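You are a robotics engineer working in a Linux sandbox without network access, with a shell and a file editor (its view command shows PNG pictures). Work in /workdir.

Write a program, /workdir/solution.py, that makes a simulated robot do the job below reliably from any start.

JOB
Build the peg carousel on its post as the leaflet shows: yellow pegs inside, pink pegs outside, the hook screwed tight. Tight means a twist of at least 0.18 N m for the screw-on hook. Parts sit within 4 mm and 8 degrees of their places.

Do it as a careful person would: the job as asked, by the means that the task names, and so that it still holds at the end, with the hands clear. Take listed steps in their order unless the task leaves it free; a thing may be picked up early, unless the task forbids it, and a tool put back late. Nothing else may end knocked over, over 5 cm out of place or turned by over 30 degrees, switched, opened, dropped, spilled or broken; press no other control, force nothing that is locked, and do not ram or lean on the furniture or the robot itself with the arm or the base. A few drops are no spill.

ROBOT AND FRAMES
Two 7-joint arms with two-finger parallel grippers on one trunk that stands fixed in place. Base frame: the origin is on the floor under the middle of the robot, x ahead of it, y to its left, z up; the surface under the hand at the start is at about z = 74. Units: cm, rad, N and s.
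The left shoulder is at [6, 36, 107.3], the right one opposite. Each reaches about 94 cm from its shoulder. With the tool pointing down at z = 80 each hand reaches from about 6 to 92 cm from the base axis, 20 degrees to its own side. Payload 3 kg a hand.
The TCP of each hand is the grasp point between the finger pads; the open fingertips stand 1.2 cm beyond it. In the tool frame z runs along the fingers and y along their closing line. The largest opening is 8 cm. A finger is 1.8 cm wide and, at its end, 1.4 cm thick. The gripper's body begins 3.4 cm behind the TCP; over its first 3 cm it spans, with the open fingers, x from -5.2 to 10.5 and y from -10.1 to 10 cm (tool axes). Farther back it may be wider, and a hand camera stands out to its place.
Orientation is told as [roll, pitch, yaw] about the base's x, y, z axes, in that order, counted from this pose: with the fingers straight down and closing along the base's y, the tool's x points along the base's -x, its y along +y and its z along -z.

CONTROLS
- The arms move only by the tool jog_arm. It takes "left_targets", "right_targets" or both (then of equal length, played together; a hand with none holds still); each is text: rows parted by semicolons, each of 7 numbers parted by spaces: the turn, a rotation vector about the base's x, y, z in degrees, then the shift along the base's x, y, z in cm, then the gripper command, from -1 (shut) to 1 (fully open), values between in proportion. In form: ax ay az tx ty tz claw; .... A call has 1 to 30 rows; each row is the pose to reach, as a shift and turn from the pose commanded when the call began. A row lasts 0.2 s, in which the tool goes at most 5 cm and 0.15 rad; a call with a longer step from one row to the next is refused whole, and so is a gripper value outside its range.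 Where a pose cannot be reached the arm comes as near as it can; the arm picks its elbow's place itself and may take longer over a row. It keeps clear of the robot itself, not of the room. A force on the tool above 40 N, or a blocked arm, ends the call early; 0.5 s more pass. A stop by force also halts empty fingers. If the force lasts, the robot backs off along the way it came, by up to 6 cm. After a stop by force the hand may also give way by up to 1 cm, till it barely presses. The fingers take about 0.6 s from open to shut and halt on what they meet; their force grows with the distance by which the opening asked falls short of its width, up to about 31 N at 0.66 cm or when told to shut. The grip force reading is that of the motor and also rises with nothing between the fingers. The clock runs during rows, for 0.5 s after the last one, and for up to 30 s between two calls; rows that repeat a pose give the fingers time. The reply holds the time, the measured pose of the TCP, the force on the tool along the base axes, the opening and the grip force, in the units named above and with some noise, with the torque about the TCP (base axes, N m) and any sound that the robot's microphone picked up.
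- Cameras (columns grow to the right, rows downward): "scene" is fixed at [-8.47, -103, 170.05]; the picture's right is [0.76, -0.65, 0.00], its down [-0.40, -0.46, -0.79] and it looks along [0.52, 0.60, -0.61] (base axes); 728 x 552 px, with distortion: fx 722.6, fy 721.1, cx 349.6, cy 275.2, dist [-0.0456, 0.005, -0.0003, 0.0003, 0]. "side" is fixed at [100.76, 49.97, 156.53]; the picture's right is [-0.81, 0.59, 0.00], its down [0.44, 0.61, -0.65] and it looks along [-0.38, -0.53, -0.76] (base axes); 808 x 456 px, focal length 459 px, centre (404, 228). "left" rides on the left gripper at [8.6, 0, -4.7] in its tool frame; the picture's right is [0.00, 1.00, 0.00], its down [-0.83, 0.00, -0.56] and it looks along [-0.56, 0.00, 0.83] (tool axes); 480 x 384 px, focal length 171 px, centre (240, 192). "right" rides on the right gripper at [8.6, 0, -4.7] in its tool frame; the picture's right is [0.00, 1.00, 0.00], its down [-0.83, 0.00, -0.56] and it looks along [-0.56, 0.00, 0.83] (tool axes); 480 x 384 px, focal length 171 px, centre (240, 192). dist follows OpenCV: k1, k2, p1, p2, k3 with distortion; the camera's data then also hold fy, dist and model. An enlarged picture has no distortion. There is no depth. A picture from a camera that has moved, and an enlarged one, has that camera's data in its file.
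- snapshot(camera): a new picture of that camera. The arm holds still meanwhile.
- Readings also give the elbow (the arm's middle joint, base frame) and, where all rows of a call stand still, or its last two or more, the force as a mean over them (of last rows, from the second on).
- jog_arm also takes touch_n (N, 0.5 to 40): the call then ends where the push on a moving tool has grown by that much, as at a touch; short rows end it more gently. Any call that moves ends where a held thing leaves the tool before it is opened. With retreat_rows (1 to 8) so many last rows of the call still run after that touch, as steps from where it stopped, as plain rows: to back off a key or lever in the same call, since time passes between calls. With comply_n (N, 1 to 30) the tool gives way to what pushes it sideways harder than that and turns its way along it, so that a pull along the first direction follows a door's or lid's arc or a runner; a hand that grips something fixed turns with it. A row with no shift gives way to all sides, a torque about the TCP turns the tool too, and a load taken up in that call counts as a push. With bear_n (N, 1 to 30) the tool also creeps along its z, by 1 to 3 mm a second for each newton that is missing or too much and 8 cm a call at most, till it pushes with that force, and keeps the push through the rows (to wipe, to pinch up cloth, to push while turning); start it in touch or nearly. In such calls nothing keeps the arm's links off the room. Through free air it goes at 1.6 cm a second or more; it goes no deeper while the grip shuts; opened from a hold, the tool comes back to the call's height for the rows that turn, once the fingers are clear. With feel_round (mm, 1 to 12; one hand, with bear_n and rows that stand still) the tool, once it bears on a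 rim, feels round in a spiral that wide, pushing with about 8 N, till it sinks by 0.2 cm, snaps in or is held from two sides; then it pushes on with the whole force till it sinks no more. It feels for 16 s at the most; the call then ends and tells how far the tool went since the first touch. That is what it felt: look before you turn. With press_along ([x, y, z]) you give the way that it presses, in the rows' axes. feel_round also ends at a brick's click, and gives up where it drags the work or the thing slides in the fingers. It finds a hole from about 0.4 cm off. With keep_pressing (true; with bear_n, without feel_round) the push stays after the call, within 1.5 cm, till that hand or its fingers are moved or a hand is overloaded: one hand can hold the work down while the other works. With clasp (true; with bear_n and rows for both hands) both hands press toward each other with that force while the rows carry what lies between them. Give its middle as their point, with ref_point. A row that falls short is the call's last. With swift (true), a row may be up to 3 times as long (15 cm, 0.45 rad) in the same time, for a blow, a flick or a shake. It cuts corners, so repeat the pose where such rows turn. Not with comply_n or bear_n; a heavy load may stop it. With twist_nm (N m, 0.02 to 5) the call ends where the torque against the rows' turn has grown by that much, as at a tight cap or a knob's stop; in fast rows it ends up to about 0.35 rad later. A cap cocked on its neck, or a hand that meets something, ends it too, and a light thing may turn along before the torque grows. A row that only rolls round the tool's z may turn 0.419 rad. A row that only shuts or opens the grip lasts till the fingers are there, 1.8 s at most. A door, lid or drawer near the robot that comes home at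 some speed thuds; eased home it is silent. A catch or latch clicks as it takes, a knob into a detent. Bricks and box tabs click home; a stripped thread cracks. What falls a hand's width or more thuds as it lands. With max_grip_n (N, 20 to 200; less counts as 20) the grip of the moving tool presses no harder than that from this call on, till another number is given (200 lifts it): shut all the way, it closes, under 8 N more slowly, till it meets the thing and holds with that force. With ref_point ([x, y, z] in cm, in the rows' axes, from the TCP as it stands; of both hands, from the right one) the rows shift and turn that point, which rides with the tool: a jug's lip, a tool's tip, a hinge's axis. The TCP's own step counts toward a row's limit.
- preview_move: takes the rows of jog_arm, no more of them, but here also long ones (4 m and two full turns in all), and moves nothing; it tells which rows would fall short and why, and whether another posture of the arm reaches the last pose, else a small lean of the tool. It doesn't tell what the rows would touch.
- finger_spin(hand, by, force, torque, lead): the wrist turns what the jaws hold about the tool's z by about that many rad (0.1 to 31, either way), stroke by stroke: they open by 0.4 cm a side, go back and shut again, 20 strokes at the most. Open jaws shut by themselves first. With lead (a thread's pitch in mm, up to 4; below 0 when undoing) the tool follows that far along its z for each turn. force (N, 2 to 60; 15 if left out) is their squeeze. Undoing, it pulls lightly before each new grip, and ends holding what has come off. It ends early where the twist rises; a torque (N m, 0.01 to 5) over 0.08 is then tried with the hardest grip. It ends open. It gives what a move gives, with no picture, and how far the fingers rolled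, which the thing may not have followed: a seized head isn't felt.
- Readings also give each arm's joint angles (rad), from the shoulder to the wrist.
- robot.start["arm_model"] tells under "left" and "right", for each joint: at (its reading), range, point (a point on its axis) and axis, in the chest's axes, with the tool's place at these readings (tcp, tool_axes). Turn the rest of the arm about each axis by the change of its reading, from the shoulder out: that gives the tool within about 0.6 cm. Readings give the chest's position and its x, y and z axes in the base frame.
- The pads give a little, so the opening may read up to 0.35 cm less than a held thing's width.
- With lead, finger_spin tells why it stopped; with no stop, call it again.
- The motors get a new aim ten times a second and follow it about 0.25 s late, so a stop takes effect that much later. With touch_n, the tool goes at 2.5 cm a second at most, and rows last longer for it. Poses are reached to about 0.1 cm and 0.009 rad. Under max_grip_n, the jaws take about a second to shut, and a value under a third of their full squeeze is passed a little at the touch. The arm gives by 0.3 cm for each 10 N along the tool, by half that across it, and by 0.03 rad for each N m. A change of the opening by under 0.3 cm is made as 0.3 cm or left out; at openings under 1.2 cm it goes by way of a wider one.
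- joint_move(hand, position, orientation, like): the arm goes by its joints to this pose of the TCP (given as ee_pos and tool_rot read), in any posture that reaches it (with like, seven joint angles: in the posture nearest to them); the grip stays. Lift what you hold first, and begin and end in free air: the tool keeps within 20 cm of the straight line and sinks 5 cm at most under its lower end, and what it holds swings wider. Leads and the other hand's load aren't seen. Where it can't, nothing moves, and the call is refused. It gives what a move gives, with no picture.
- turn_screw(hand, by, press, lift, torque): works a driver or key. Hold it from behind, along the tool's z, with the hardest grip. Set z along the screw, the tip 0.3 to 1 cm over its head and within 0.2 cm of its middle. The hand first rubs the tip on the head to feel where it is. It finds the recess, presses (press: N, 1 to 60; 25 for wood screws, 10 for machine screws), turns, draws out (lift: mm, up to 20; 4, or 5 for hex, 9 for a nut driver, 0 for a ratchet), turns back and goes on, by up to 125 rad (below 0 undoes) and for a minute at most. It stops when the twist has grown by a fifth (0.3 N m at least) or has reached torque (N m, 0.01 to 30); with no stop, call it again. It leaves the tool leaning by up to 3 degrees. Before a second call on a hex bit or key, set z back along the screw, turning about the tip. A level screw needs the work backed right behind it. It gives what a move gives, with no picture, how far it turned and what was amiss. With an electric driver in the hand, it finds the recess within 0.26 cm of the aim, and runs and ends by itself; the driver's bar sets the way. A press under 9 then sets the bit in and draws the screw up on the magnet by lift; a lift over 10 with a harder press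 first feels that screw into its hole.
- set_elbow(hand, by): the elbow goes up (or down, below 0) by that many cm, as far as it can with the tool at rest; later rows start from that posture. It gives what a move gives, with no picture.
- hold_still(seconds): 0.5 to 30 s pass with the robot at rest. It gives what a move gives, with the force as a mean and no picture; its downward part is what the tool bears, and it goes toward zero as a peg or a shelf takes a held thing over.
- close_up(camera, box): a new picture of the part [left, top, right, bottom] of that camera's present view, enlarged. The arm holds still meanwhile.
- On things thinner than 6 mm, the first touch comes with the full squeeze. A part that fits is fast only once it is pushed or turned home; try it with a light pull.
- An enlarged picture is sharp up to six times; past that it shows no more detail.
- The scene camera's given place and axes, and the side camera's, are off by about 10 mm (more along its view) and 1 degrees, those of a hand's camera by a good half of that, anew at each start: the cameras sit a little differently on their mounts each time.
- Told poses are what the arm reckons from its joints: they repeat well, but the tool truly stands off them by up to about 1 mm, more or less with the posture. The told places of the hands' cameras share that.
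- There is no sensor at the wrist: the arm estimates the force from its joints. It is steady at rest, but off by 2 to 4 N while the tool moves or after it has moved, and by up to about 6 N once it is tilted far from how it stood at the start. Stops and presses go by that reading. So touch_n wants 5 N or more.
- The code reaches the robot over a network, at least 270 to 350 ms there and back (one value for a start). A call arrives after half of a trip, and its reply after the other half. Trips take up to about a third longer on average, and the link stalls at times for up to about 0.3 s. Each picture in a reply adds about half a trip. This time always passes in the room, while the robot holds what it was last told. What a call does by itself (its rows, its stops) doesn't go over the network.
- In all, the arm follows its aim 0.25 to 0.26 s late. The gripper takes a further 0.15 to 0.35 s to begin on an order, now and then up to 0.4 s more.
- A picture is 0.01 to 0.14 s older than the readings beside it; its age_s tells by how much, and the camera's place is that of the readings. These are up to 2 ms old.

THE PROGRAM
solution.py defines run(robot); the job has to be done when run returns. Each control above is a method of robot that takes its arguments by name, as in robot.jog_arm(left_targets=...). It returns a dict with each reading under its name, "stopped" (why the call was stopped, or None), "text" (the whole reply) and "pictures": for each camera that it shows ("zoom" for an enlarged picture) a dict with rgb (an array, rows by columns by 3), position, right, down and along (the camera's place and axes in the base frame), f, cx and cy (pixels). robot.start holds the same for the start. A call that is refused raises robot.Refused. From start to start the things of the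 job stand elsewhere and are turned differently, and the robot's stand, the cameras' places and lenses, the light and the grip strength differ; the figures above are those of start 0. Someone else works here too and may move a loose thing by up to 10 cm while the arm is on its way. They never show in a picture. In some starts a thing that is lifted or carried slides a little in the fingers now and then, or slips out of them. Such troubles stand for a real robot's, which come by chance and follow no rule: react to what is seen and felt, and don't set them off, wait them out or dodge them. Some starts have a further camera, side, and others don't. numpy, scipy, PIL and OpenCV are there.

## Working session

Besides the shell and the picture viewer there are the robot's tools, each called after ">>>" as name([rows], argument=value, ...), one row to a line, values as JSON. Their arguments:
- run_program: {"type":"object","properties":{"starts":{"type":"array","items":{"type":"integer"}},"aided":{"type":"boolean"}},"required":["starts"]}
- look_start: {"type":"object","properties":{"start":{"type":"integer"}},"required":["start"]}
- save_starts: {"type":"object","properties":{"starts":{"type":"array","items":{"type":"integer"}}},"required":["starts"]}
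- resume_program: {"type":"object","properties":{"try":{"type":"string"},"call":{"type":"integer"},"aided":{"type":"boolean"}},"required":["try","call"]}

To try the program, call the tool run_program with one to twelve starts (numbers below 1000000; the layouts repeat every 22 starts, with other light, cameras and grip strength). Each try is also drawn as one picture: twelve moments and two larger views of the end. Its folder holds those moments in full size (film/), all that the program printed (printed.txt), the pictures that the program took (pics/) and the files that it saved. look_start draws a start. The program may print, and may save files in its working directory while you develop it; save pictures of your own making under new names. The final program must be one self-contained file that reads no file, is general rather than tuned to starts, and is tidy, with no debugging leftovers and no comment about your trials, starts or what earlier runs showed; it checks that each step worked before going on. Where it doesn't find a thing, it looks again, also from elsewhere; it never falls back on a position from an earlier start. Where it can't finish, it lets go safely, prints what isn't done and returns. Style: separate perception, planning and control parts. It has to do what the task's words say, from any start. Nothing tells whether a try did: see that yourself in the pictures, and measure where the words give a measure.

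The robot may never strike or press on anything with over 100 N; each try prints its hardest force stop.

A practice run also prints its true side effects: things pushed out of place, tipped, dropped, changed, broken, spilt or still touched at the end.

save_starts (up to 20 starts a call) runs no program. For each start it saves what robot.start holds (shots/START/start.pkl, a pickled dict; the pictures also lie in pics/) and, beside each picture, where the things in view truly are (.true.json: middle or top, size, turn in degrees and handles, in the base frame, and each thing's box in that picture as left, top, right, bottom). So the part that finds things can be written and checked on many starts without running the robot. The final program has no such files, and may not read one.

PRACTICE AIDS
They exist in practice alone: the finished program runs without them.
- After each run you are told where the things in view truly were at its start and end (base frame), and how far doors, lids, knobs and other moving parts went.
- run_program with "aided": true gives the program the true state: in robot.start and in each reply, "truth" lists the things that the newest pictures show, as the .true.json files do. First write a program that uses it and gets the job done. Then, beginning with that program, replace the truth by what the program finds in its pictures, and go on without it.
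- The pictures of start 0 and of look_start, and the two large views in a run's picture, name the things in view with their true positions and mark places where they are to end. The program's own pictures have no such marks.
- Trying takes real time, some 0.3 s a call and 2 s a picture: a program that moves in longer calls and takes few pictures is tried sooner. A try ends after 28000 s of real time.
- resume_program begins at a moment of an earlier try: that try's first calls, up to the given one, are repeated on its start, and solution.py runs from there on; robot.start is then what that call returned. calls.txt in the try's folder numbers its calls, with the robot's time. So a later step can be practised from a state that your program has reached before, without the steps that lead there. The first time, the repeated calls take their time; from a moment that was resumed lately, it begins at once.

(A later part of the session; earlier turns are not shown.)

```bash
cd /workdir; cat src/e_kinematics.py src/f_room.py src/h_control.py
```

```text
# ======================================================================================================================
# Planning, part 1: the arms' postures, and the room that the robot needs
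# ======================================================================================================================

def rotation_errors(targets, actual):
    return Rotation.from_matrix(targets @ actual.transpose(0, 2, 1)).as_rotvec()


class Chain:
    """One arm's kinematics, for many postures at a time."""
    EASY = np.array([0.0, 0.2, 0.0, 1.9, 0.0, 1.2, -0.78])
    STIFFNESS = np.array([0.05, 0.02, 0.3, 0.0, 0.12, 0.03, 0.02])
    STRAIGHT_ELBOW = 0.75

    def __init__(self, model, chest):
        self.zero = np.array(model["at"])
        self.low, self.high = np.array(model["range"]).T
        self.low[3] = max(self.low[3], self.STRAIGHT_ELBOW)
        self.points = apply(chest, model["point"])
        self.axes = unit(model["axis"]) @ chest[:3, :3].T
        self.tool = chest @ pose(model["tcp"], Rotation.from_matrix(np.transpose(model["tool_axes"])).as_matrix())
        self.cross = np.array([np.cross(np.eye(3), axis) for axis in self.axes])

    def forward(self, q):
        """Joint axes, points on them, and tool poses."""
        change = np.atleast_2d(q) - self.zero
        axes, points = np.empty((2, len(change), 7, 3))
        link = np.tile(np.eye(4), (len(change), 1, 1))
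        step = link.copy()
        for i, cross in enumerate(self.cross):
            axes[:, i] = link[:, :3, :3] @ self.axes[i]
            points[:, i] = link[:, :3, :3] @ self.points[i] + link[:, :3, 3]
            angle = change[:, i, None, None]
            step[:, :3, :3] = np.eye(3) + np.sin(angle) * cross + (1 - np.cos(angle)) * (cross @ cross)
            step[:, :3, 3] = self.points[i] - step[:, :3, :3] @ self.points[i]
            link = link @ step
        return axes, points, link @ self.tool

    def strain(self, q):
        """A cost for awkward postures and for nearness to the joints' limits, with its gradient."""
        low, high = np.maximum(self.low + 0.4 - q, 0), np.maximum(q - self.high + 0.4, 0)
        cost = (self.STIFFNESS * (q - self.EASY) ** 2 + 12 * (low ** 2 + high ** 2)).sum(-1)
        return cost, 2 * self.STIFFNESS * (q - self.EASY) + 24 * (high - low)

    def solve(self, targets, seeds, rounds=12, relax=0.0):
        """Postures near the seeds that reach the targets, and whether each does."""
        q = np.array(seeds, float).reshape(-1, 7)
        targets = np.broadcast_to(targets, (len(q), 4, 4))
        for left in range(rounds, -1, -1):
            axes, points, tools = self.forward(q)
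            error = np.hstack([(targets[:, :3, 3] - tools[:, :3, 3]) / 30, rotation_errors(targets[:, :3, :3], tools[:, :3, :3])])
            if not left:
                break
            slope = np.concatenate([np.cross(axes, tools[:, None, :3, 3] - points) / 30, axes], axis=2)
            wish = (-relax * (left > 4) * self.strain(q)[1]).clip(-0.15, 0.15)
            rest = error - np.einsum("nij,ni->nj", slope, wish)
            square = slope.transpose(0, 2, 1) @ slope + 1e-3 * np.eye(6)
            step = wish + (slope @ np.linalg.solve(square, rest[..., None]))[..., 0]
            q = (q + step / np.maximum(np.abs(step).max(1, keepdims=True) / 0.4, 1)).clip(self.low + 0.05, self.high - 0.05)
        return q, np.abs(error).max(1) < 0.005

    def best_postures(self, targets, near=None, nearness=0.15):
        """For each target the easiest posture and its cost, which is infinite where there is none."""
        targets = np.reshape(targets, (-1, 4, 4))
        seeds = [self.EASY + (swing, 0, -swing, 0, 0, 0, roll) for swing in (0, -0.9, 0.9) for roll in (-2, 0, 2)]
        seeds = np.array(seeds + ([] if near is None else [near]))
        q, reached = self.solve(np.repeat(targets, len(seeds), axis=0), np.tile(seeds, (len(targets), 1)), 32, 0.5)
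        cost = self.strain(q)[0] + (0 if near is None else nearness * np.abs(q - near).max(1))
        cost = np.where(reached, cost, np.inf).reshape(len(targets), -1)
        best = cost.argmin(1)
        rows = np.arange(len(targets))
        return q.reshape(len(targets), -1, 7)[rows, best], cost[rows, best]

    def follow(self, q, targets):
        """The postures along a series of near poses, starting from q; None where the arm can't follow."""
        out = []
        for target in targets:
            found, reached = self.solve(target, q, 9, 0.1)
            if not reached[0] or np.abs(found[0] - q).max() > 1.2:
                return None
            q = found[0]
            out.append(q)
        return np.array(out)

    def balls(self, q):
        """Middles and radii of balls that enclose the upper arm, the forearm and the wrist."""
        axes, points, tools = self.forward(q)
        shoulder, upper, elbow, wrist, flange = (points[:, i] for i in (1, 2, 3, 5, 6))
        beside = axes[:, 5] * 5
        middles = [shoulder + share * (upper - shoulder) for share in (0.4, 0.7, 1.0)]
        middles += [elbow + share * (wrist - elbow) for share in (0, 0.17, 0.34, 0.5, 0.67, 0.84)]
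        middles += [wrist, wrist + beside, wrist - beside, flange - 10.7 * tools[:, :3, 2]]
        return np.stack(middles, axis=1), np.array([8, 8, 9, 10, 9, 8, 8.5, 9.5, 9.5, 7, 7, 7, 7.5])


class BodyField:
    """Distances from the gripper's body, looked up in a grid."""
    LOW, HIGH, CELL, FAR = np.array([-10, -15, -29]), np.array([16, 15, 1.5]), 0.25, 4.0

    def __init__(self):
        xs, ys, zs = (np.arange(a, b + 0.01, self.CELL) for a, b in zip(self.LOW, self.HIGH))
        plane = np.stack(np.meshgrid(ys, zs, indexing="ij"), -1).reshape(-1, 2)
        slices = [GRIPPER_BODY.distance(np.column_stack([np.full(len(plane), x), plane])) for x in xs]
        self.grid = np.minimum(np.reshape(slices, (len(xs), len(ys), len(zs))), self.FAR).astype(np.float32)
        self.top = np.array(self.grid.shape) - 1

    def __call__(self, points):
        cell = ((points - self.LOW.astype(np.float32)) / np.float32(self.CELL) + np.float32(0.5)).astype(np.int32)
        return self.grid[tuple(cell[..., i].clip(0, self.top[i]) for i in range(3))]


@lru_cache(None)
def body_field():
    return BodyField()


def in_tool_frames(tools, points):
    return (points.astype(np.float32) - tools[:, None, :3, 3].astype(np.float32)) @ tools[:, :3, :3].astype(np.float32)


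def batches(tools, points):
    size = max(1, 400000 // max(len(points), 1))
    return [slice(start, start + size) for start in range(0, len(tools), size)]


def near_tools(tools, points, reach):
    places = tools[:, :3, 3]
    return points[((points > places.min(0) - reach) & (points < places.max(0) + reach)).all(1)]


def body_clearance(tools, points):
    """For each tool pose, how near the gripper's body comes to any of the points (4 cm at most)."""
    points = near_tools(tools, points, 30)
    if not len(points):
        return np.full(len(tools), BodyField.FAR)
    return np.concatenate([body_field()(in_tool_frames(tools[part], points)).min(1) for part in batches(tools, points)])


def finger_clearance(tools, openings, points):
    """For each tool pose, how near the fingers come to any of the points (3 cm at most)."""
    points = near_tools(tools, points, 10)
    openings = np.broadcast_to(openings, len(tools))
    out = np.full(len(tools), 3.0)
    for part in batches(tools, points) if len(points) else ():
        local = in_tool_frames(tools[part], points)
        x, y, z = np.abs(local[..., 0]), np.abs(local[..., 1]) - openings[part, None].astype(np.float32) / 2, local[..., 2]
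        thickness = np.minimum(1.42 + 0.34 * (FINGER_REACH - z), 2.56)
        outside = np.maximum(np.maximum(x - 0.95, np.maximum(-y, y - thickness)), np.maximum(z - FINGER_REACH, -3.4 - z))
        out[part] = np.minimum(outside.min(1), 3.0)
    return out


def lowest(tools, corners):
    """For each pose, the height of the lowest of these corners that ride with it."""
    return (tools[:, 2, :3] @ corners.T).min(1) + tools[:, 2, 3]


def fingertip_depth(tools, openings):
    """How far the fingers reach below the TCP."""
    up, half = tools[:, 2, :3], np.asarray(openings) / 2
    tip = np.abs(up[:, 0]) * 0.8 + np.abs(up[:, 1]) * (half + 1.42) - up[:, 2] * FINGER_REACH
    knuckle = np.abs(up[:, 0]) * 1.05 + np.abs(up[:, 1]) * (half + 2.56) + up[:, 2] * 2.15
    return np.maximum(tip, knuckle)


# ======================================================================================================================
# Planning, part 2: the free room, routes through it, and places to look from
# ======================================================================================================================

PARKED = {"left": downward((27, 55, 112)), "right": downward((27, -55, 112))}
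STATIONS = [{"left": downward((55, 20, 112), 0, 0.25), "right": downward((55, -34, 112), 0, 0.25)},
            {"left": downward((50, 24, 114), -0.8, 0.3), "right": downward((50, -30, 114), 0.8, 0.3)},
            {"left": downward((64, 12, 113), 0.5, 0.3), "right": downward((64, -40, 113), -0.5, 0.3)}]
BALL_SKIN = lathe([(np.sin(a), np.cos(a)) for a in np.linspace(-1.4, 1.4, 8)], 12).rings.reshape(-1, 3)


class Room:
    """What a hand has to keep clear of: the table, the wall behind it, some things, and the balls of the other arm."""

    def __init__(self, things, wall, balls):
        middles, radii = balls
        self.things, self.wall = things, wall
        self.arm = (middles[0, :, None] + radii[:, None, None] * BALL_SKIN).reshape(-1, 3)

    @cached_property
    def fine(self):
        return np.vstack([self.arm, *(thing.skin() for thing in self.things)])

    @cached_property
    def rough(self):
        return np.vstack([self.arm, *(apply(thing.at, thing.shape.rough_skin) for thing in self.things)])

    @cached_property
    def tree(self):
        return cKDTree(self.rough)

    def walls(self, tools, corners):
        """How near these corners, riding with each tool pose, come to the table or the wall."""
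        ahead = (tools[:, 0, :3] @ corners.T).max(1) + tools[:, 0, 3]
        return np.minimum(lowest(tools, corners) - TABLE, self.wall - ahead)

    def for_body(self, tools, fine=True):
        return np.minimum(body_clearance(tools, self.fine if fine else self.rough), self.walls(tools, GRIPPER_BODY.corners))

    def for_load(self, tools, load):
        """The clearance of points that ride with the tool."""
        points = np.einsum("nij,mj->nmi", tools[:, :3, :3], load) + tools[:, None, :3, 3]
        return np.minimum(self.tree.query(points, distance_upper_bound=5)[0].min(1), self.walls(tools, load))

    def for_arm(self, chain, postures):
        middles, radii = chain.balls(postures)
        free = np.minimum(self.tree.query(middles, distance_upper_bound=20)[0], self.wall - middles[..., 0])
        return (np.minimum(free, middles[..., 2] - TABLE) - radii).min(1)

    def for_travel(self, tools, opening, load):
        parts = [self.for_body(tools, False), finger_clearance(tools, opening, self.rough),
                 tools[:, 2, 3] - fingertip_depth(tools, opening) - TABLE]
        return np.minimum.reduce(parts + ([] if load is None else [self.for_load(tools, load)]))


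def find_route(chain, room, start, posture, target, opening, load=None):
    """The lowest free way to a tool pose, as poses and postures: up, across with the wrist turning evenly, and down."""
    final, cost = chain.best_postures(target, posture)
    if np.isinf(cost[0]):
        return None
    count = 2 + int(max(gap(start, target)[0] / 3, np.abs(final - posture).max() / 0.12))
    shares = np.linspace(0, 1, count)[:, None]
    between = posture + shares * (final - posture)
    arc = chain.forward(between)[2]
    arc[0], arc[-1] = start, target
    line = start[:3, 3] + shares * (target[:3, 3] - start[:3, 3])
    at_ends = np.minimum(room.for_travel(np.array([start, target]), opening, load) - 0.25, 0.5)
    arm_at_ends = min(room.for_arm(chain, np.array([posture, final[0]])).min() - 0.5, 2.0)
    for floor, places in itertools.product(np.arange(line[:, 2].min(), 126, 3.5), (line, arc[:, :3, 3])):
        across = arc.copy()
        across[:, :2, 3], across[:, 2, 3] = places[:, :2], np.maximum(line[:, 2], floor)
        up, down = steps_through([start, across[0]], 2, 1), steps_through([across[-1], target], 2, 1)
        wanted = np.concatenate([up, across[1:], down])
        postures, reached = chain.solve(wanted, np.vstack([[posture] * len(up), between[1:], final.repeat(len(down), 0)]))
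        path = np.where(reached[:, None, None], wanted, chain.forward(postures)[2])
        away = [np.linalg.norm(path[:, :2, 3] - end[:2, 3], axis=1)
                + 10 * np.linalg.norm(rotation_errors(path[:, :3, :3], end[None, :3, :3]), axis=1) for end in (start, target)]
        needed = np.minimum(2.2, (at_ends[:, None] + 0.3 * np.array(away)).min(0))
        if (np.abs(np.diff(postures, axis=0)).max() < 0.7 and (room.for_travel(path, opening, load) > needed).all()
                and room.for_arm(chain, postures).min() > arm_at_ends):
            return path, postures
    return None


def milestones(postures):
    """Indices of some of the postures, near enough each other for the joints to go straight from one to the next."""
    travelled = np.r_[0, np.abs(np.diff(postures, axis=0)).max(1).cumsum()] // 0.5
    return [*np.flatnonzero(np.diff(travelled)), len(postures) - 1]


def clear_sight(eye, places, things):
    """Whether each place can be seen from the eye, past those of the things that stand tall."""
    clear = np.ones(len(places), bool)
    for thing in things:
        if thing.middle[2] > TABLE + 2.5:
            back = inverse(thing.at)
            clear &= ~thing.shape.hides(apply(back, eye), apply(back, places), -0.2, 0.97)
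    return clear


def in_free_view(local):
    """Whether points, given in a hand camera's frame, lie in that part of its picture which the gripper leaves free."""
    x, y, z = np.moveaxis(local, -1, 0)
    return (np.abs(x) < 1.3 * z) & (y > -1.05 * z) & (y < 0.36 * z)


def detail(eye, places):
    """From 0 to 1, how well a hand camera makes out small things at these places."""
    offsets = eye - places
    return np.minimum(30 * offsets[:, 2] / (offsets ** 2).sum(1), 1) ** 2


def made_out(view, places, things):
    """From 0 to 1, how well a picture has shown each place."""
    return detail(view.eye, places) * clear_sight(view.eye, places, things) * in_free_view(apply(inverse(view.at), places))


def lookouts(table, things, places, weights):
    """Tool poses over the table, and how much of the weighted places the hand's camera would make out from each."""
    turns = np.array([downward((0, 0, 0), yaw, 0.35) for yaw in all_round(8)])
    cameras = turns @ CAMERA_MOUNT
    tools, gains = [], []
    for eye in (table.places(9, 0) + Z * (TABLE + np.array([24, 35]))[:, None, None]).reshape(-1, 3):
        worth = weights * detail(eye, places)
        if worth.sum() > 0.03 * weights.sum():
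            gains += list(in_free_view((places - eye) @ cameras[:, :3, :3]) @ (worth * clear_sight(eye, places, things)))
            tools += [shifted(tool, eye - camera[:3, 3]) for tool, camera in zip(turns, cameras)]
    return np.array(tools), np.array(gains)


# ======================================================================================================================
# Control: the calls to the robot
# ======================================================================================================================

class Trouble(Exception):
    """A step went wrong; it may be tried again."""


class Rig:
    """The robot's controls, in terms of poses."""
    SHUT = -1.0

    def __init__(self, robot):
        self.robot = robot
        self.reading = robot.start
        chest = pose(self.reading["chest position"], np.transpose(self.reading["chest axes"]))
        self.chains = {hand: Chain(self.reading["arm_model"][hand], chest) for hand in HANDS}
        self.cameras = {hand: Camera() for hand in HANDS}
        self.claws = {hand: self.claw_for(self.opening(hand)) for hand in HANDS}

    @staticmethod
    def claw_for(opening):
        return float(np.clip(2 * opening / MAX_OPENING - 1, -1, 1))

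    def tool(self, hand):
        axes = Rotation.from_euler("xyz", self.reading[f"{hand}_tool_rot"]).as_matrix() @ FINGERS_DOWN
        return pose(self.reading[f"{hand}_ee_pos"], axes)

    def joints(self, hand):
        return np.array(self.reading[f"{hand}_joint angles"])

    def opening(self, hand):
        return self.reading[f"{hand}_opening"]

    def force(self, hand):
        return np.array(self.reading[f"{hand}_wrist_force"])

    def twist(self, hand):
        """The torque against a clockwise turn, taken at rest."""
        self.call("hold_still", seconds=0.5)
        return self.reading[f"{hand}_ft_torque"][2]

    def gripper(self, hand, with_camera=True):
        return Thing("gripper", gripper_shape(self.opening(hand), with_camera), self.tool(hand))

    @property
    def stopped(self):
        return self.reading["stopped"]

    def call(self, name, **given):
        try:
            self.reading = getattr(self.robot, name)(**given)
        except self.robot.Refused as refusal:
            raise Trouble(f"{name} was refused: {refusal}") from None

    def rows(self, hand, path):
        start, turns = self.tool(hand), [np.zeros(3)]
        for at in path:
            short = rotvec(at[:3, :3] @ start[:3, :3].T)
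            turns.append(min(short, short - 2 * np.pi * unit(short), key=lambda way: np.linalg.norm(way - turns[-1])))
        return [(*np.degrees(way), *(at[:3, 3] - start[:3, 3]), self.claws[hand]) for way, at in zip(turns[1:], path)]

    @staticmethod
    def targets(hand, rows):
        return {f"{hand}_targets": "; ".join(" ".join(f"{value:.3f}" for value in row) for row in rows)}

    def jog(self, hand, rows, **options):
        self.call("jog_arm", **self.targets(hand, rows), **options)

    def reached(self, hand, target):
        far, angle = gap(self.tool(hand), target)
        return not self.stopped and far < 0.5 and angle < 0.04

    def can_glide(self, hand, path):
        """Whether the arm can follow these poses from its present posture."""
        some = path[np.unique(np.linspace(0, len(path) - 1, 20).astype(int))]
        return "short" not in self.robot.preview_move(**self.targets(hand, self.rows(hand, some)))["text"]

    def glide(self, hand, *targets, step=3.5, swing=0.13, **options):
        """Straight on through these tool poses. Tells whether the tool got to the last one."""
        path = evenly(steps_through([self.tool(hand), *targets], step / 4, swing / 4), self.tool(hand), step, swing)
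        for first in range(0, len(path), 30):
            self.jog(hand, self.rows(hand, path[first:first + 30]), **options)
            if self.stopped:
                break
        return self.reached(hand, targets[-1])

    def swing(self, hand, target, posture):
        """By the joints to a tool pose. Tells whether the tool got there."""
        angles = Rotation.from_matrix(target[:3, :3] @ FINGERS_DOWN).as_euler("xyz")
        self.call("joint_move", hand=hand, position=target[:3, 3].tolist(), orientation=angles.tolist(), like=posture.tolist())
        return self.reached(hand, target)

    def set_opening(self, hand, opening):
        self.claws[hand] = self.claw_for(opening)
        self.jog(hand, [(0, 0, 0, 0, 0, 0, self.claws[hand])] * 2)

    def shut(self, hand):
        """Grips with full force and gives the opening that is left."""
        self.set_opening(hand, 0)
        return self.opening(hand)

    def view(self, hand, point=None, radius=None):
        """A picture from the hand's camera: the whole view, or the ball of that radius round a point enlarged."""
        if point is None:
            picture = self.robot.snapshot(camera=hand)["pictures"][hand]
        else:
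            picture = self.robot.close_up(camera=hand, box=self.zoom_box(hand, point, radius))["pictures"]["zoom"]
        return self.as_view(hand, picture)

    def as_view(self, hand, picture):
        return View(picture, self.cameras[hand], [self.gripper(hand, False), self.gripper(OTHER[hand])])

    def zoom_box(self, hand, point, radius):
        lens = self.robot.start["pictures"][hand]
        size = np.array(lens["rgb"].shape[1::-1])
        local = apply(inverse(self.tool(hand) @ CAMERA_MOUNT @ self.cameras[hand].correction), point)
        depth = max(local[2], 1.0)
        middle = local[:2] / depth * lens["f"] + (lens["cx"], lens["cy"])
        half = size / 2 * np.clip(2 * radius * lens["f"] * np.linalg.norm(local) / depth ** 2 / size[1], 1 / 6, 1)
        middle = np.clip(middle, half, size - half)
        return [int(round(value)) for value in (*(middle - half), *(middle + half))]
```

```bash
cd /workdir; cat src/g_plan.py
```

```text
# ======================================================================================================================
# Planning, part 3: how each part gets from where it lies to its place
# ======================================================================================================================

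@dataclass(eq=False)
class Site:
    """A place to grip a part. The jaws close along a given line of the part, or else along any line across its z.
    The fingertips go no more than `sink` below it."""
    point: tuple
    width: float
    cost: float
    closing: np.ndarray = None
    sink: float = 0.6


SITES = {
    PEG: [Site((0, 0, -2.75), 1.56, 0.0), Site((0, 0, -3.1), 1.56, 0.15), Site((0, 0, -0.6), 2.2, 0.1),
          Site((0, 0, -4.3), 1.1, 0.35), Site((0, 0, -PEG_LENGTH / 2), PEG_LENGTH, 0.6, Z)],
    ARM: [*(Site((x, 0, 0.6), ARM_WIDTH, cost, Y) for x, cost in ((4, 0.0), (5.5, 0.1), (7.5, 0.3), (9.5, 0.5), (11.4, 0.8))),
          *(Site((x, 0, 0.6), ARM_THICKNESS, 0.2, Z, 1.2) for x in (3.2, 8, 11.4)),
          Site((0, 0, 1.9), 1.86, 0.5, Y, 1.2), Site((0, 0, 2.1), 2.05, 0.7, X)],
    HUB: [Site((0, 0, 6.5), 1.6, 0.0, sink=0.7), Site((0, 0, 1.1), 3.7, 0.2, sink=1.5)],
    HOOK: [Site((0, 0, 1.9), 3.0, 0.0, sink=1.5), Site((0, 0, HOOK_RING_MIDDLE + HOOK_RING_RADIUS - 0.25), 2 * HOOK_WIRE, 0.2, Y, 1.5),
           Site((0, 0, 0.25), 5.8, 0.5, sink=1.5), Site((0, 0, 3.5), 2 * HOOK_WIRE, 0.5, Y, 1.5)],
}


@dataclass
class Fitting:
    """How parts of one kind go on their carrier: the places there, how far they slide on, and the most lean of the hand."""
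    carrier: str
    places: list
    entry: float
    spins: np.ndarray
    lean: float
    push: float = 12.0


def peg_fitting(colour):
    return Fitting("arm", [pose((ARM_HOLES[colour], 0, ARM_THICKNESS + PEG_HEAD))], PEG_LENGTH - PEG_HEAD, all_round(24), 0.55)


FITTINGS = {
    "hub": Fitting("post", [pose(Z * POST_SHOULDER) @ turn(Z * np.pi / 6)], SPIGOT_LENGTH, all_round(6), 0.85),
    "arm": Fitting("hub", [turn(Z * angle) @ pose((HUB_PIN_RADIUS, 0, HUB_DECK)) for angle in all_round(6)],
                   HUB_PIN_TOP - HUB_DECK, np.zeros(1), 0.85),
    "hook": Fitting("hub", [pose(Z * HOOK_CAUGHT)], HUB_TOP - HOOK_CAUGHT, all_round(24), 0.15),
    "yellow peg": peg_fitting("yellow"),
    "pink peg": peg_fitting("pink"),
}
FINISHED_CAROUSEL = Shape([lathe([(7.0, 16.5), (14.5, 16.5)], 16)], spacing=0.8)
HOVER, LET_GO, STAND_OFF = 1.5, 1.4, 6.0
STROKE, SCREW_OPENING, TIGHT = np.pi, 6.5, 0.36


@dataclass
class Hold:
    """A part in a hand; `grip` is the tool's pose in the part's frame."""
    hand: str
    part: Thing
    site: Site
    grip: np.ndarray
    unsure: bool = False


@dataclass
class Pick:
    """A tool pose at a part on the table, with the jaws' opening and the shift by which the hand comes and goes."""
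    hold: Hold
    tool: np.ndarray
    opening: float
    way: np.ndarray
    cost: float

    @property
    def hover(self):
        return shifted(self.tool, self.way)


@dataclass
class Seat:
    """A free place on a carrier, in its frame, and the tool's pose once the part is in it."""
    carrier: Thing
    place: np.ndarray
    tool: np.ndarray
    cost: float


def closing_lines(site, at, headings):
    """The lines along which the jaws may close on a site of a part at that pose, each with a cost."""
    axis = at[:3, 2]
    if site.closing is not None:
        line = at[:3, :3] @ site.closing
        return [(unit(line * (1, 1, abs(line[2]) > 0.25)), 0.0)] if abs(line[2]) < 0.6 else []
    if abs(axis[2]) > 0.95:
        return [(at[:3, :3] @ heading(angle), 0.0) for angle in headings]
    return [(rot(axis * roll) @ unit(np.cross(axis, Z)), 2 * abs(roll)) for roll in (0, -0.17, 0.17)]


def grips_on(shape, at, floor, headings=all_round(12, 0.5)):
    """Ways to grip a part at that pose with the fingertips over a floor, as (cost, site, tool pose)."""
    grips = []
    for site in SITES[shape]:
        point = apply(at, site.point)
        lowest_tip = max(floor + 0.15, point[2] - site.sink)
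        for (line, cost), side, pitch in itertools.product(closing_lines(site, at, headings), (1, -1), np.radians(range(-45, 46, 15))):
            y = side * line
            z = rot(y * pitch) @ unit(y * y[2] - Z)
            tool = pose(point, np.column_stack([np.cross(y, z), y, z]))
            rise = max(0, lowest_tip + fingertip_depth(tool[None], site.width + 1.2)[0] - point[2])
            if FINGER_REACH * np.cos(pitch) + 0.8 * abs(np.sin(pitch)) - rise > 0.25:
                grips.append((site.cost + cost + 0.3 * abs(pitch) + 0.8 * pitch ** 2, site, shifted(tool, Z * rise)))
    if not grips:
        return []
    pinched = finger_clearance(np.array([tool for _, _, tool in grips]), [site.width for _, site, _ in grips], apply(at, shape.skin))
    return sorted((grip for grip, free in zip(grips, pinched) if free > -0.25), key=lambda grip: grip[0])


def along(tools, ways, shares):
    """Each tool pose at these shares of its way, as one list."""
    out = np.repeat(tools, len(shares), axis=0)
    out[:, :3, 3] += (np.broadcast_to(ways, (len(tools), 3))[:, None] * np.reshape(shares, (-1, 1))).reshape(-1, 3)
    return out


def least(values, count):
    """The least of each run of values, where they make up `count` equal runs."""
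    return values.reshape(count, -1).min(1)


def finger_skin(opening):
    one = FINGER.skin + Y * opening / 2
    return np.vstack([one, one * (1, -1, 1)])


class Planner:
    """Plans among some things as they stand now. The hand that isn't working is taken to be parked."""

    def __init__(self, rig, scene, things=None):
        self.rig, self.scene, self.chains = rig, scene, rig.chains
        self.things = scene.present() if things is None else things
        self.wall = scene.table.high[0] + 1 if scene.table else 200.0
        self.memory = {}

    def remembered(self, key, work):
        if key not in self.memory:
            self.memory[key] = work()
        return self.memory[key]

    def room(self, hand, *without):
        def work():
            chain, other = self.chains[OTHER[hand]], Thing("gripper", gripper_shape(MAX_OPENING), PARKED[OTHER[hand]])
            things = [thing for thing in self.things if thing not in without]
            return Room([other, *things], self.wall, chain.balls(chain.best_postures(other.at)[0]))

        return self.remembered((hand, *(thing for thing in without if thing in self.things)), work)

    def route(self, hand, target, opening, hold):
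        """From where the hand is now, past the other arm as that stands now."""
        rig, other = self.rig, OTHER[hand]
        things, load = [*self.things, rig.gripper(other)], None
        if hold and hold.hand == hand:
            load = apply(inverse(hold.grip), hold.part.shape.rough_skin)
        elif hold:
            things.append(hold.part.moved(rig.tool(other) @ inverse(hold.grip)))
        room = Room(things, self.wall, self.chains[other].balls(rig.joints(other)))
        return find_route(self.chains[hand], room, rig.tool(hand), rig.joints(hand), target, opening, load)

    def strain(self, hand, tools, ways, room):
        """How awkward it is for the arm to be at each tool pose and a way off it; infinite where it can't be."""
        chain = self.chains[hand]
        costs = np.full(len(tools), np.inf)
        ways = np.broadcast_to(ways, (len(tools), 3))
        index = np.flatnonzero(np.linalg.norm(tools[:, :3, 3] - 20.7 * tools[:, :3, 2] - chain.points[0], axis=1) < 81)
        if len(index):
            postures, cost = chain.best_postures(tools[index])
            lifted, reached = chain.solve(along(tools[index], ways[index], [1]), postures)
            free = np.minimum(room.for_arm(chain, postures), room.for_arm(chain, lifted)) > 0.5
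            costs[index] = np.where(reached & free, np.maximum(cost, chain.strain(lifted)[0]), np.inf)
        return costs

    # Looking

    def lookout(self, hands, places, weights, earlier=()):
        """A hand, and a pose from which it sees much of these places, turned unlike the earlier poses."""
        tools, gains = lookouts(self.scene.table, self.things, places, weights)
        for tool in earlier:
            gains = gains * np.minimum(0.1 + (1 - tools[:, :3, 1] @ tool[:3, 1]), 1)
        options = []
        for hand in hands:
            reach = np.linalg.norm(tools[:, :2, 3] - self.chains[hand].points[0, :2], axis=1)
            index = np.argsort(-gains * (reach < 74) * (reach > 25))[:150]
            index = index[self.room(hand).for_travel(tools[index], MAX_OPENING, None) > 2.5]
            merits = gains[index] / (1 + self.strain(hand, tools[index], Z, self.room(hand)))
            options += [(merit, hand, tools[k]) for merit, k in zip(merits, index) if merit > 0]
        return max(options, key=lambda option: option[0])[1:] if options else None

    # Picking

    def lifts_freely(self, part, way):
        """Whether the part can leave along a way without catching on what it doesn't stand in already."""
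        for other in near(part, self.things, 2):
            points = other.skin()
            points = points[np.linalg.norm(points - part.middle, axis=1) < part.shape.radius + np.linalg.norm(way)]
            if len(points):
                gaps = [part.distance(points - share * way).min() for share in np.linspace(0, 1, 12)]
                if gaps[0] > -0.35 and min(gaps) < min(gaps[0], 0) - 0.25 and not self.scene.stands_in(part, other):
                    return False
        return True

    def access(self, hand, part, sites, tools, ways):
        """For each grip, the best opening for coming in along its way, and a cost for how tight that is."""
        room, count = self.room(hand, part), len(tools)
        passing = along(tools, ways, (0, 0.12, 0.3, 0.55, 1))
        widths = np.array([site.width for site in sites])
        body = least(np.minimum(room.for_body(passing), body_clearance(passing, part.skin()) + 0.4), count)
        plays = np.minimum(np.array([[0.9], [0.55], [0.3]]), (MAX_OPENING - widths) / 2)
        fingers = np.array([np.minimum(least(finger_clearance(passing, np.repeat(widths + 2 * play, 5), room.fine), count), play)
                            for play in plays])
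        best = fingers.argmax(0), np.arange(count)
        free = (body > 0.45) & (fingers[best] > 0.15) & (finger_clearance(tools, widths, room.fine) > -0.05)
        tightness = 0.4 * np.maximum(1.5 - body, 0) + 1.2 * np.maximum(0.55 - fingers[best], 0)
        return widths + 2 * plays[best], np.where(free, tightness, np.inf)

    def picks(self, part, grips, hands=HANDS):
        """Those of the grips that a hand can take the part by, the best first."""
        options = [(cost, site, tool, Z * 7) for cost, site, tool in grips]
        options += [(cost + 0.3, site, tool, -12 * tool[:3, 2]) for cost, site, tool in grips if tool[2, 2] > -0.9]
        options = [option for option in options
                   if self.remembered((part, *option[3].round()), lambda: self.lifts_freely(part, option[3]))]
        picks = []
        for hand in hands if options else ():
            costs, sites, tools, ways = (np.array(column) for column in zip(*options))
            costs = costs + self.strain(hand, tools, ways, self.room(hand, part))
            for failed in part.mishaps:
                costs += 0.6 * (np.abs(tools - failed).max((1, 2)) < 0.3)
            index = np.flatnonzero(costs < 3.5)
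            if len(index):
                openings, tightness = self.access(hand, part, sites[index], tools[index], ways[index])
                picks += [Pick(Hold(hand, part, sites[k], inverse(part.at) @ tools[k]), tools[k], opening, ways[k], costs[k] + tight)
                          for k, opening, tight in zip(index, openings, tightness) if np.isfinite(tight)]
        return sorted(picks, key=lambda pick: pick.cost)

    def graded_picks(self, part, grade):
        """The picks by plain (0), less plain (1) or awkward (2) grips."""
        def work():
            low, high = ((-1, 0.3), (0.3, 0.7), (0.7, 9))[grade]
            grips = self.remembered(part, lambda: grips_on(part.shape, part.at, TABLE))
            return self.picks(part, [grip for grip in grips if low < grip[0] <= high])

        return self.remembered((part, grade), work)

    def repick(self, pick):
        """The like pick once the part has been seen anew."""
        part = pick.hold.part
        grips = [(cost + 2 * gap(tool, pick.tool)[1], site, tool) for cost, site, tool in grips_on(part.shape, part.at, TABLE)
                 if site is pick.hold.site and gap(tool, pick.tool)[1] < 0.35]
        return next(iter(self.picks(part, grips, [pick.hold.hand])), None)

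    def best_pick(self, parts, onward, grades=(0, 1, 2)):
        """A good pick of one of the parts, counting in the cost of going on with it."""
        best, least_cost = None, np.inf
        for grade, part in itertools.product(grades, parts):
            if least_cost < 0.9 + 0.5 * grade:
                break
            for pick in self.graded_picks(part, grade):
                cost = pick.cost + onward(pick.hold) if pick.cost < least_cost else np.inf
                if cost < least_cost:
                    best, least_cost = pick, cost
        return best

    # Mounting

    def free_places(self, kind):
        fitting, taken = FITTINGS[kind], [part.at[:3, 3] for part in self.scene.of(kind, "mounted")]
        return [(carrier, place) for carrier in self.scene.carriers(fitting.carrier) for place in fitting.places
                if all(np.linalg.norm((carrier.at @ place)[:3, 3] - other) > 2 for other in taken)]

    def seats(self, hold):
        """For each free place that the hand can put the part in as it holds it, the best way; the easiest first."""
        def work():
            options = [(carrier, place @ turn(Z * spin), k) for k, (carrier, place) in enumerate(self.free_places(hold.part.kind))
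                       for spin in fitting.spins]
            tools = np.array([carrier.at @ place @ hold.grip for carrier, place, _ in options])
            passing = along(tools, Z * (fitting.entry + HOVER), (0, 0.3, 1))
            body = least(room.for_body(passing), len(tools))
            fingers = finger_clearance(tools, hold.site.width + LET_GO, room.fine)
            costs = np.where((body > 0.7) & (fingers > 0.05), 0.3 * np.maximum(2.2 - body, 0) + lean, np.inf)
            free = np.isfinite(costs)
            costs[free] += self.strain(hold.hand, tools[free], Z * (fitting.entry + HOVER + 2), room)
            best = {}
            for k in np.argsort(costs)[:(costs < 4).sum()]:
                carrier, place, number = options[k]
                if number not in best and (hold.part.shape is not HOOK or self.can_screw(hold.hand, tools[k])):
                    best[number] = Seat(carrier, place, tools[k], costs[k])
            return list(best.values())

        fitting, room = FITTINGS[hold.part.kind], self.room(hold.hand, hold.part)
        lean = angle_between(hold.grip[:3, 2], -Z)
        if lean > fitting.lean or not self.free_places(hold.part.kind):
            return []
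        return self.remembered((hold.hand, hold.part.kind, *hold.grip.round(1).ravel()), work)

    def can_screw(self, hand, tool):
        """Whether the wrist has a whole stroke clockwise left, and a little more."""
        chain = self.chains[hand]
        stroke = [pose(tool[:3, 3], rot(-Z * angle) @ tool[:3, :3]) for angle in np.linspace(0, STROKE + 0.3, 12)]
        postures = chain.follow(chain.best_postures(tool)[0][0], stroke)
        return postures is not None and abs(np.ptp(postures[:, 6]) - STROKE - 0.3) < 0.4

    def screwing_grips(self, hook, hands=HANDS):
        """Hands and tool poses on the mounted hook's ring from which a stroke can be made, the easiest first."""
        top = self.scene.the("hub").at[:3, 3] * (1, 1, 0) + Z * (hook.at[2, 3] + HOOK_RING_MIDDLE + HOOK_RING_RADIUS - 0.4)
        tools = np.array([downward(top, yaw_of(hook.at) + angle) for angle in (0, np.pi)])
        options = [(cost, hand, tool) for hand in hands for tool, cost in zip(tools, self.strain(hand, tools, Z * 5, self.room(hand, hook)))
                   if np.isfinite(cost) and self.can_screw(hand, tool)]
        return [option[1:] for option in sorted(options, key=lambda option: option[0])]

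    # Handing over

    def mounting_holds(self, hand, part):
        """Holds in which the hand could mount the part, with their costs."""
        def work():
            floor = -PEG_HEAD if part.shape is PEG else -0.2
            holds = [(cost, Hold(hand, part, site, grip)) for cost, site, grip in grips_on(part.shape, np.eye(4), floor, [np.pi / 2])]
            return [(cost + self.seats(hold)[0].cost, hold) for cost, hold in holds if self.seats(hold)]

        return self.remembered((hand, part.kind), work)

    def takeovers(self, hold):
        """Holds in which the other hand can take the part out of this one and mount it, with their costs."""
        def work():
            options = [(cost, Hold(other.hand, hold.part, other.site, turn(Z * spin) @ other.grip))
                       for cost, other in self.mounting_holds(OTHER[hold.hand], hold.part)
                       for spin in (all_round(24) if other.site.closing is None else [0])]
            if not options:
                return []
            tools = np.array([inverse(hold.grip) @ other.grip for _, other in options])
            openings = np.repeat([other.site.width + LET_GO for _, other in options], 4)
            fingers = np.vstack([finger_skin(hold.site.width), finger_skin(hold.site.width + LET_GO)])
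            giver = np.vstack([GRIPPER_BODY.rough_skin, fingers])
            body, tips = np.inf, np.inf
            for ways in (-STAND_OFF * tools[:, :3, 2], STAND_OFF * Z):
                passing = along(tools, ways, (0, 0.2, 0.5, 1))
                body = np.minimum(body, least(body_clearance(passing, giver), len(tools)))
                tips = np.minimum(tips, least(finger_clearance(passing, openings, giver), len(tools)))
            tightness = 0.4 * np.maximum(2.5 - body, 0) + np.maximum(0.6 - tips, 0) + 0.05 * (1 - np.abs(tools[:, 1, 1]))
            fit_for = (body > 0.9) & (tips > 0.25)
            return sorted(((cost + tight, other) for (cost, other), tight, good in zip(options, tightness, fit_for) if good),
                          key=lambda option: option[0])

        return self.remembered((hold.hand, hold.part, *hold.grip.round(1).ravel()), work)

    def meeting(self, hold, other):
        """A pose of the part, low over the table and away from its edges, at which both hands can be on it; and a cost."""
        sides = hold.grip[:3, 2] - other.grip[:3, 2]
        both = hold.grip[:3, 2] + other.grip[:3, 2] + 0.01 * hold.grip[:3, 0]
        middle = pose((hold.grip[:3, 3] + other.grip[:3, 3]) / 2, frame(sides, both))
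        toward = -np.pi / 2 if hold.hand == "left" else np.pi / 2
        turns = np.array([pose(axes=frame(heading(toward + swing), -Z) @ rot(Z * tilt)) @ inverse(middle)
                          for swing in (0, -0.45, 0.45, -0.9, 0.9) for tilt in all_round(16)])
        turns = turns[np.maximum((turns @ hold.grip)[:, 2, 2], (turns @ other.grip)[:, 2, 2]) < 0.1 - 0.4 * np.linalg.norm(both)]
        places = self.scene.table.places(5, 6)
        places = places[np.abs(places[:, 1]) < 42]
        places = (places + Z * (TABLE + np.array([9, 13, 18, 24, 30]))[:, None, None]).reshape(-1, 3)
        reach = np.max([np.linalg.norm(places - chain.points[0], axis=1) for chain in self.chains.values()], axis=0)
        off_post = np.linalg.norm((places - self.scene.the("post").middle)[:, :2], axis=1)
        risks = 0.03 * (places[:, 2] - TABLE) + 0.08 * np.maximum(18 - self.scene.table.margin(places), 0) + 0.4 * (off_post < 19)
        risks += 0.03 * np.maximum(reach - 75, 0)
        best = (np.inf, None)
        for batch in np.array_split(np.argsort(risks)[:(reach < 98).sum()], 16):
            if len(batch) and len(turns) and risks[batch[0]] + 0.5 < best[0]:
                ats = along(np.tile(turns, (len(batch), 1, 1)), np.repeat(places[batch], len(turns), axis=0), [1])
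                costs = self.meeting_costs(hold, other, ats) + np.repeat(risks[batch], len(turns))
                best = min(best, (costs.min(), ats[costs.argmin()]), key=lambda option: option[0])
        return best

    def meeting_costs(self, hold, other, ats):
        room = Room(self.things, self.wall, (np.empty((1, 0, 3)), np.empty(0)))
        costs = np.where(room.for_load(ats, hold.part.shape.core) > 3, 0.0, np.inf)
        for each, share in itertools.product((hold, other), (0, 1)):
            free = np.flatnonzero(np.isfinite(costs))
            if len(free):
                tools = ats[free] @ each.grip @ pose(-Z * STAND_OFF * share)
                costs[free] += np.where(room.for_body(tools, False) > 2.5, 0, np.inf)
        for each in (hold, other):
            free = np.flatnonzero(np.isfinite(costs))
            tools = ats[free] @ each.grip
            costs[free] += self.strain(each.hand, tools, -STAND_OFF * tools[:, :3, 2], room)
        return costs

    def handover(self, hold):
        """The other hand's hold and the part's pose at the meeting."""
        for _, other in self.takeovers(hold)[:3]:
            cost, at = self.meeting(hold, other)
            if cost < 6:
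                return other, at
        return None

    def cost_to_mount(self, hold):
        """Directly, or else by way of the other hand."""
        if self.seats(hold):
            return self.seats(hold)[0].cost
        upright = hold.part.at[2, 2] > 0.9 and hold.part.shape in (ARM, HUB)
        return self.takeovers(hold)[0][0] if not upright and self.takeovers(hold) else np.inf

    # Moving things aside

    def when_finished(self, things):
        """A planner for these things with the whole carousel standing among them."""
        fixed = [thing for thing in things if thing.state != "mounted"]
        return Planner(self.rig, self.scene, [*fixed, Thing("carousel", FINISHED_CAROUSEL, self.scene.the("post").at)])

    def would_be_trapped(self):
        """The loose parts that the finished carousel would keep the hands from."""
        parts, post = self.scene.loose_parts(), self.scene.the("post")
        later = self.when_finished([thing for thing in self.things if thing not in parts])
        distances = {part: np.linalg.norm((part.skin() - post.middle)[:, :2], axis=1).min() for part in parts if part.shape is not HUB}

        def trapped(part):
            return not any(pick.way[2] == 7 and pick.cost < 1.6 for grade in (0, 1) for pick in later.graded_picks(part, grade))

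        return [part for part in sorted(distances, key=distances.get) if distances[part] < 15 or distances[part] < 27 and trapped(part)]

    def blocker(self, parts):
        """A pick of a loose part that lies in the way of one of these."""
        loose = self.scene.loose_parts()
        pairs = [(other.distance(part.skin()).min(), part, other) for part in parts for other in near(part, loose, 10)]
        pairs = [pair for pair in sorted(pairs, key=lambda pair: pair[0]) if pair[0] < (10 if pair[2].shape in (HUB, HOOK) else 3.5)]
        return self.best_pick(list(dict.fromkeys(other for _, _, other in pairs)), lambda hold: 0)

    def laying(self, hold):
        """The part's pose at rest on the table, over the origin, in which the hand stands most upright."""
        kind = kinds()[hold.part.kind]
        spins = all_round(24) if kind.shape is PEG else [0]
        usual = [rest @ turn(Z * spin) for rest in kind.usual for spin in spins]
        options = [(rest, (rest @ hold.grip)[2, 2] + cost) for rests, cost in ((usual, 0), (kind.rare, 0.4)) for rest in rests]
        return min(options, key=lambda option: option[1])[0]

    def takers(self, part):
        """For each hand, the share of the free places that a part of this kind can get to once that hand picks it up."""
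        counts = {}
        for hand in HANDS:
            mounter = OTHER[hand] if part.shape.rolls else hand
            if self.free_places(part.kind):
                counts[hand] = max((len(self.seats(hold)) for _, hold in self.mounting_holds(mounter, part)), default=0)
            else:
                counts[hand] = np.linalg.norm(self.chains[mounter].points[0] - self.scene.the("post").middle) ** -3
        return {hand: count / max(*counts.values(), 1e-9) for hand, count in counts.items()}

    def spot(self, hold):
        """A pick in reverse: where to lay the part so that it is out of the way and easy to go on with."""
        hand, part, post = hold.hand, hold.part, self.scene.the("post")
        room, rest = self.room(hand), self.laying(hold)
        places = self.scene.table.places(2.5, part.shape.radius + 2) + Z * (TABLE + 1)
        free = room.tree.query(places)[0] - part.shape.radius
        off_post = np.linalg.norm((places - post.middle)[:, :2], axis=1) - part.shape.radius
        reach = {each: np.linalg.norm((places - self.chains[each].points[0])[:, :2], axis=1) for each in HANDS}
        effort = {each: np.maximum(far - 64, 0) ** 2 / 200 + np.maximum(34 - far, 0) ** 2 / 50 for each, far in reach.items()}
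        later = np.min([effort[each] + 2 * (1 - share) for each, share in self.takers(part).items()], axis=0)
        tall = [thing.distance(places) for thing in self.things if thing.middle[2] > TABLE + 2.2]
        costs = 0.5 * effort[hand] + np.minimum(later, 3) + 0.008 * np.linalg.norm(places - self.rig.tool(hand)[:3, 3], axis=1)
        costs += 0.25 * np.maximum(3.5 - free, 0) + 0.08 * np.maximum(8 - np.min(tall, axis=0), 0) + 0.05 * np.maximum(23 - off_post, 0)
        costs += 0.05 * np.maximum(12 - self.scene.table.margin(places), 0)
        costs[(free < 1.0) | (off_post < 17.5) | (reach[hand] > 82) | (places[:, 0] > self.scene.the("leaflet").at[0, 3] - 4)] = np.inf
        fallback = None
        for _ in range(10):
            if np.isinf(costs.min()):
                break
            place, costs[costs.argmin()] = places[costs.argmin()], np.inf
            costs[np.linalg.norm(places - place, axis=1) < 4] += 0.5
            for lay in self.lays(hold, [pose(place * (1, 1, 0)) @ turn(Z * yaw) @ rest for yaw in all_round(12)])[:4]:
                fallback = fallback or lay
                if self.can_go_on(part.moved(lay.tool @ inverse(hold.grip))):
                    return lay
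        return fallback

    def lays(self, hold, ats):
        """The ways to lay the part down at these poses, the best first."""
        tools, room = np.array(ats) @ hold.grip, self.room(hold.hand)
        tools[:, 2, 3] = np.maximum(tools[:, 2, 3] + 0.05, TABLE + 0.15 + fingertip_depth(tools, hold.site.width + LET_GO))
        opening = min(hold.site.width + LET_GO, MAX_OPENING)
        passing = along(tools, Z * 7, (0, 0.3, 1))
        body, fingers = least(room.for_body(passing), len(tools)), finger_clearance(tools, opening, room.fine)
        costs = self.strain(hold.hand, tools, Z * 7, room) + 0.3 * np.maximum(2.5 - body, 0) + 0.5 * np.maximum(1.5 - fingers, 0)
        return [Pick(hold, tools[k], opening, Z * 7, costs[k]) for k in np.argsort(costs) if costs[k] < 3.5 and body[k] > 0.6 < fingers[k]]

    def can_go_on(self, part):
        """Whether a part that lies so can be mounted, or, before its turn, be picked up beside the finished carousel."""
        if self.free_places(part.kind):
            return self.best_pick([part], self.cost_to_mount, (0, 1)) is not None
        later = self.remembered("later", lambda: self.when_finished(self.things))
        takers = self.takers(part)
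        return any(pick.way[2] == 7 and takers[pick.hold.hand] > 0.5 for pick in later.graded_picks(part, 0))
```

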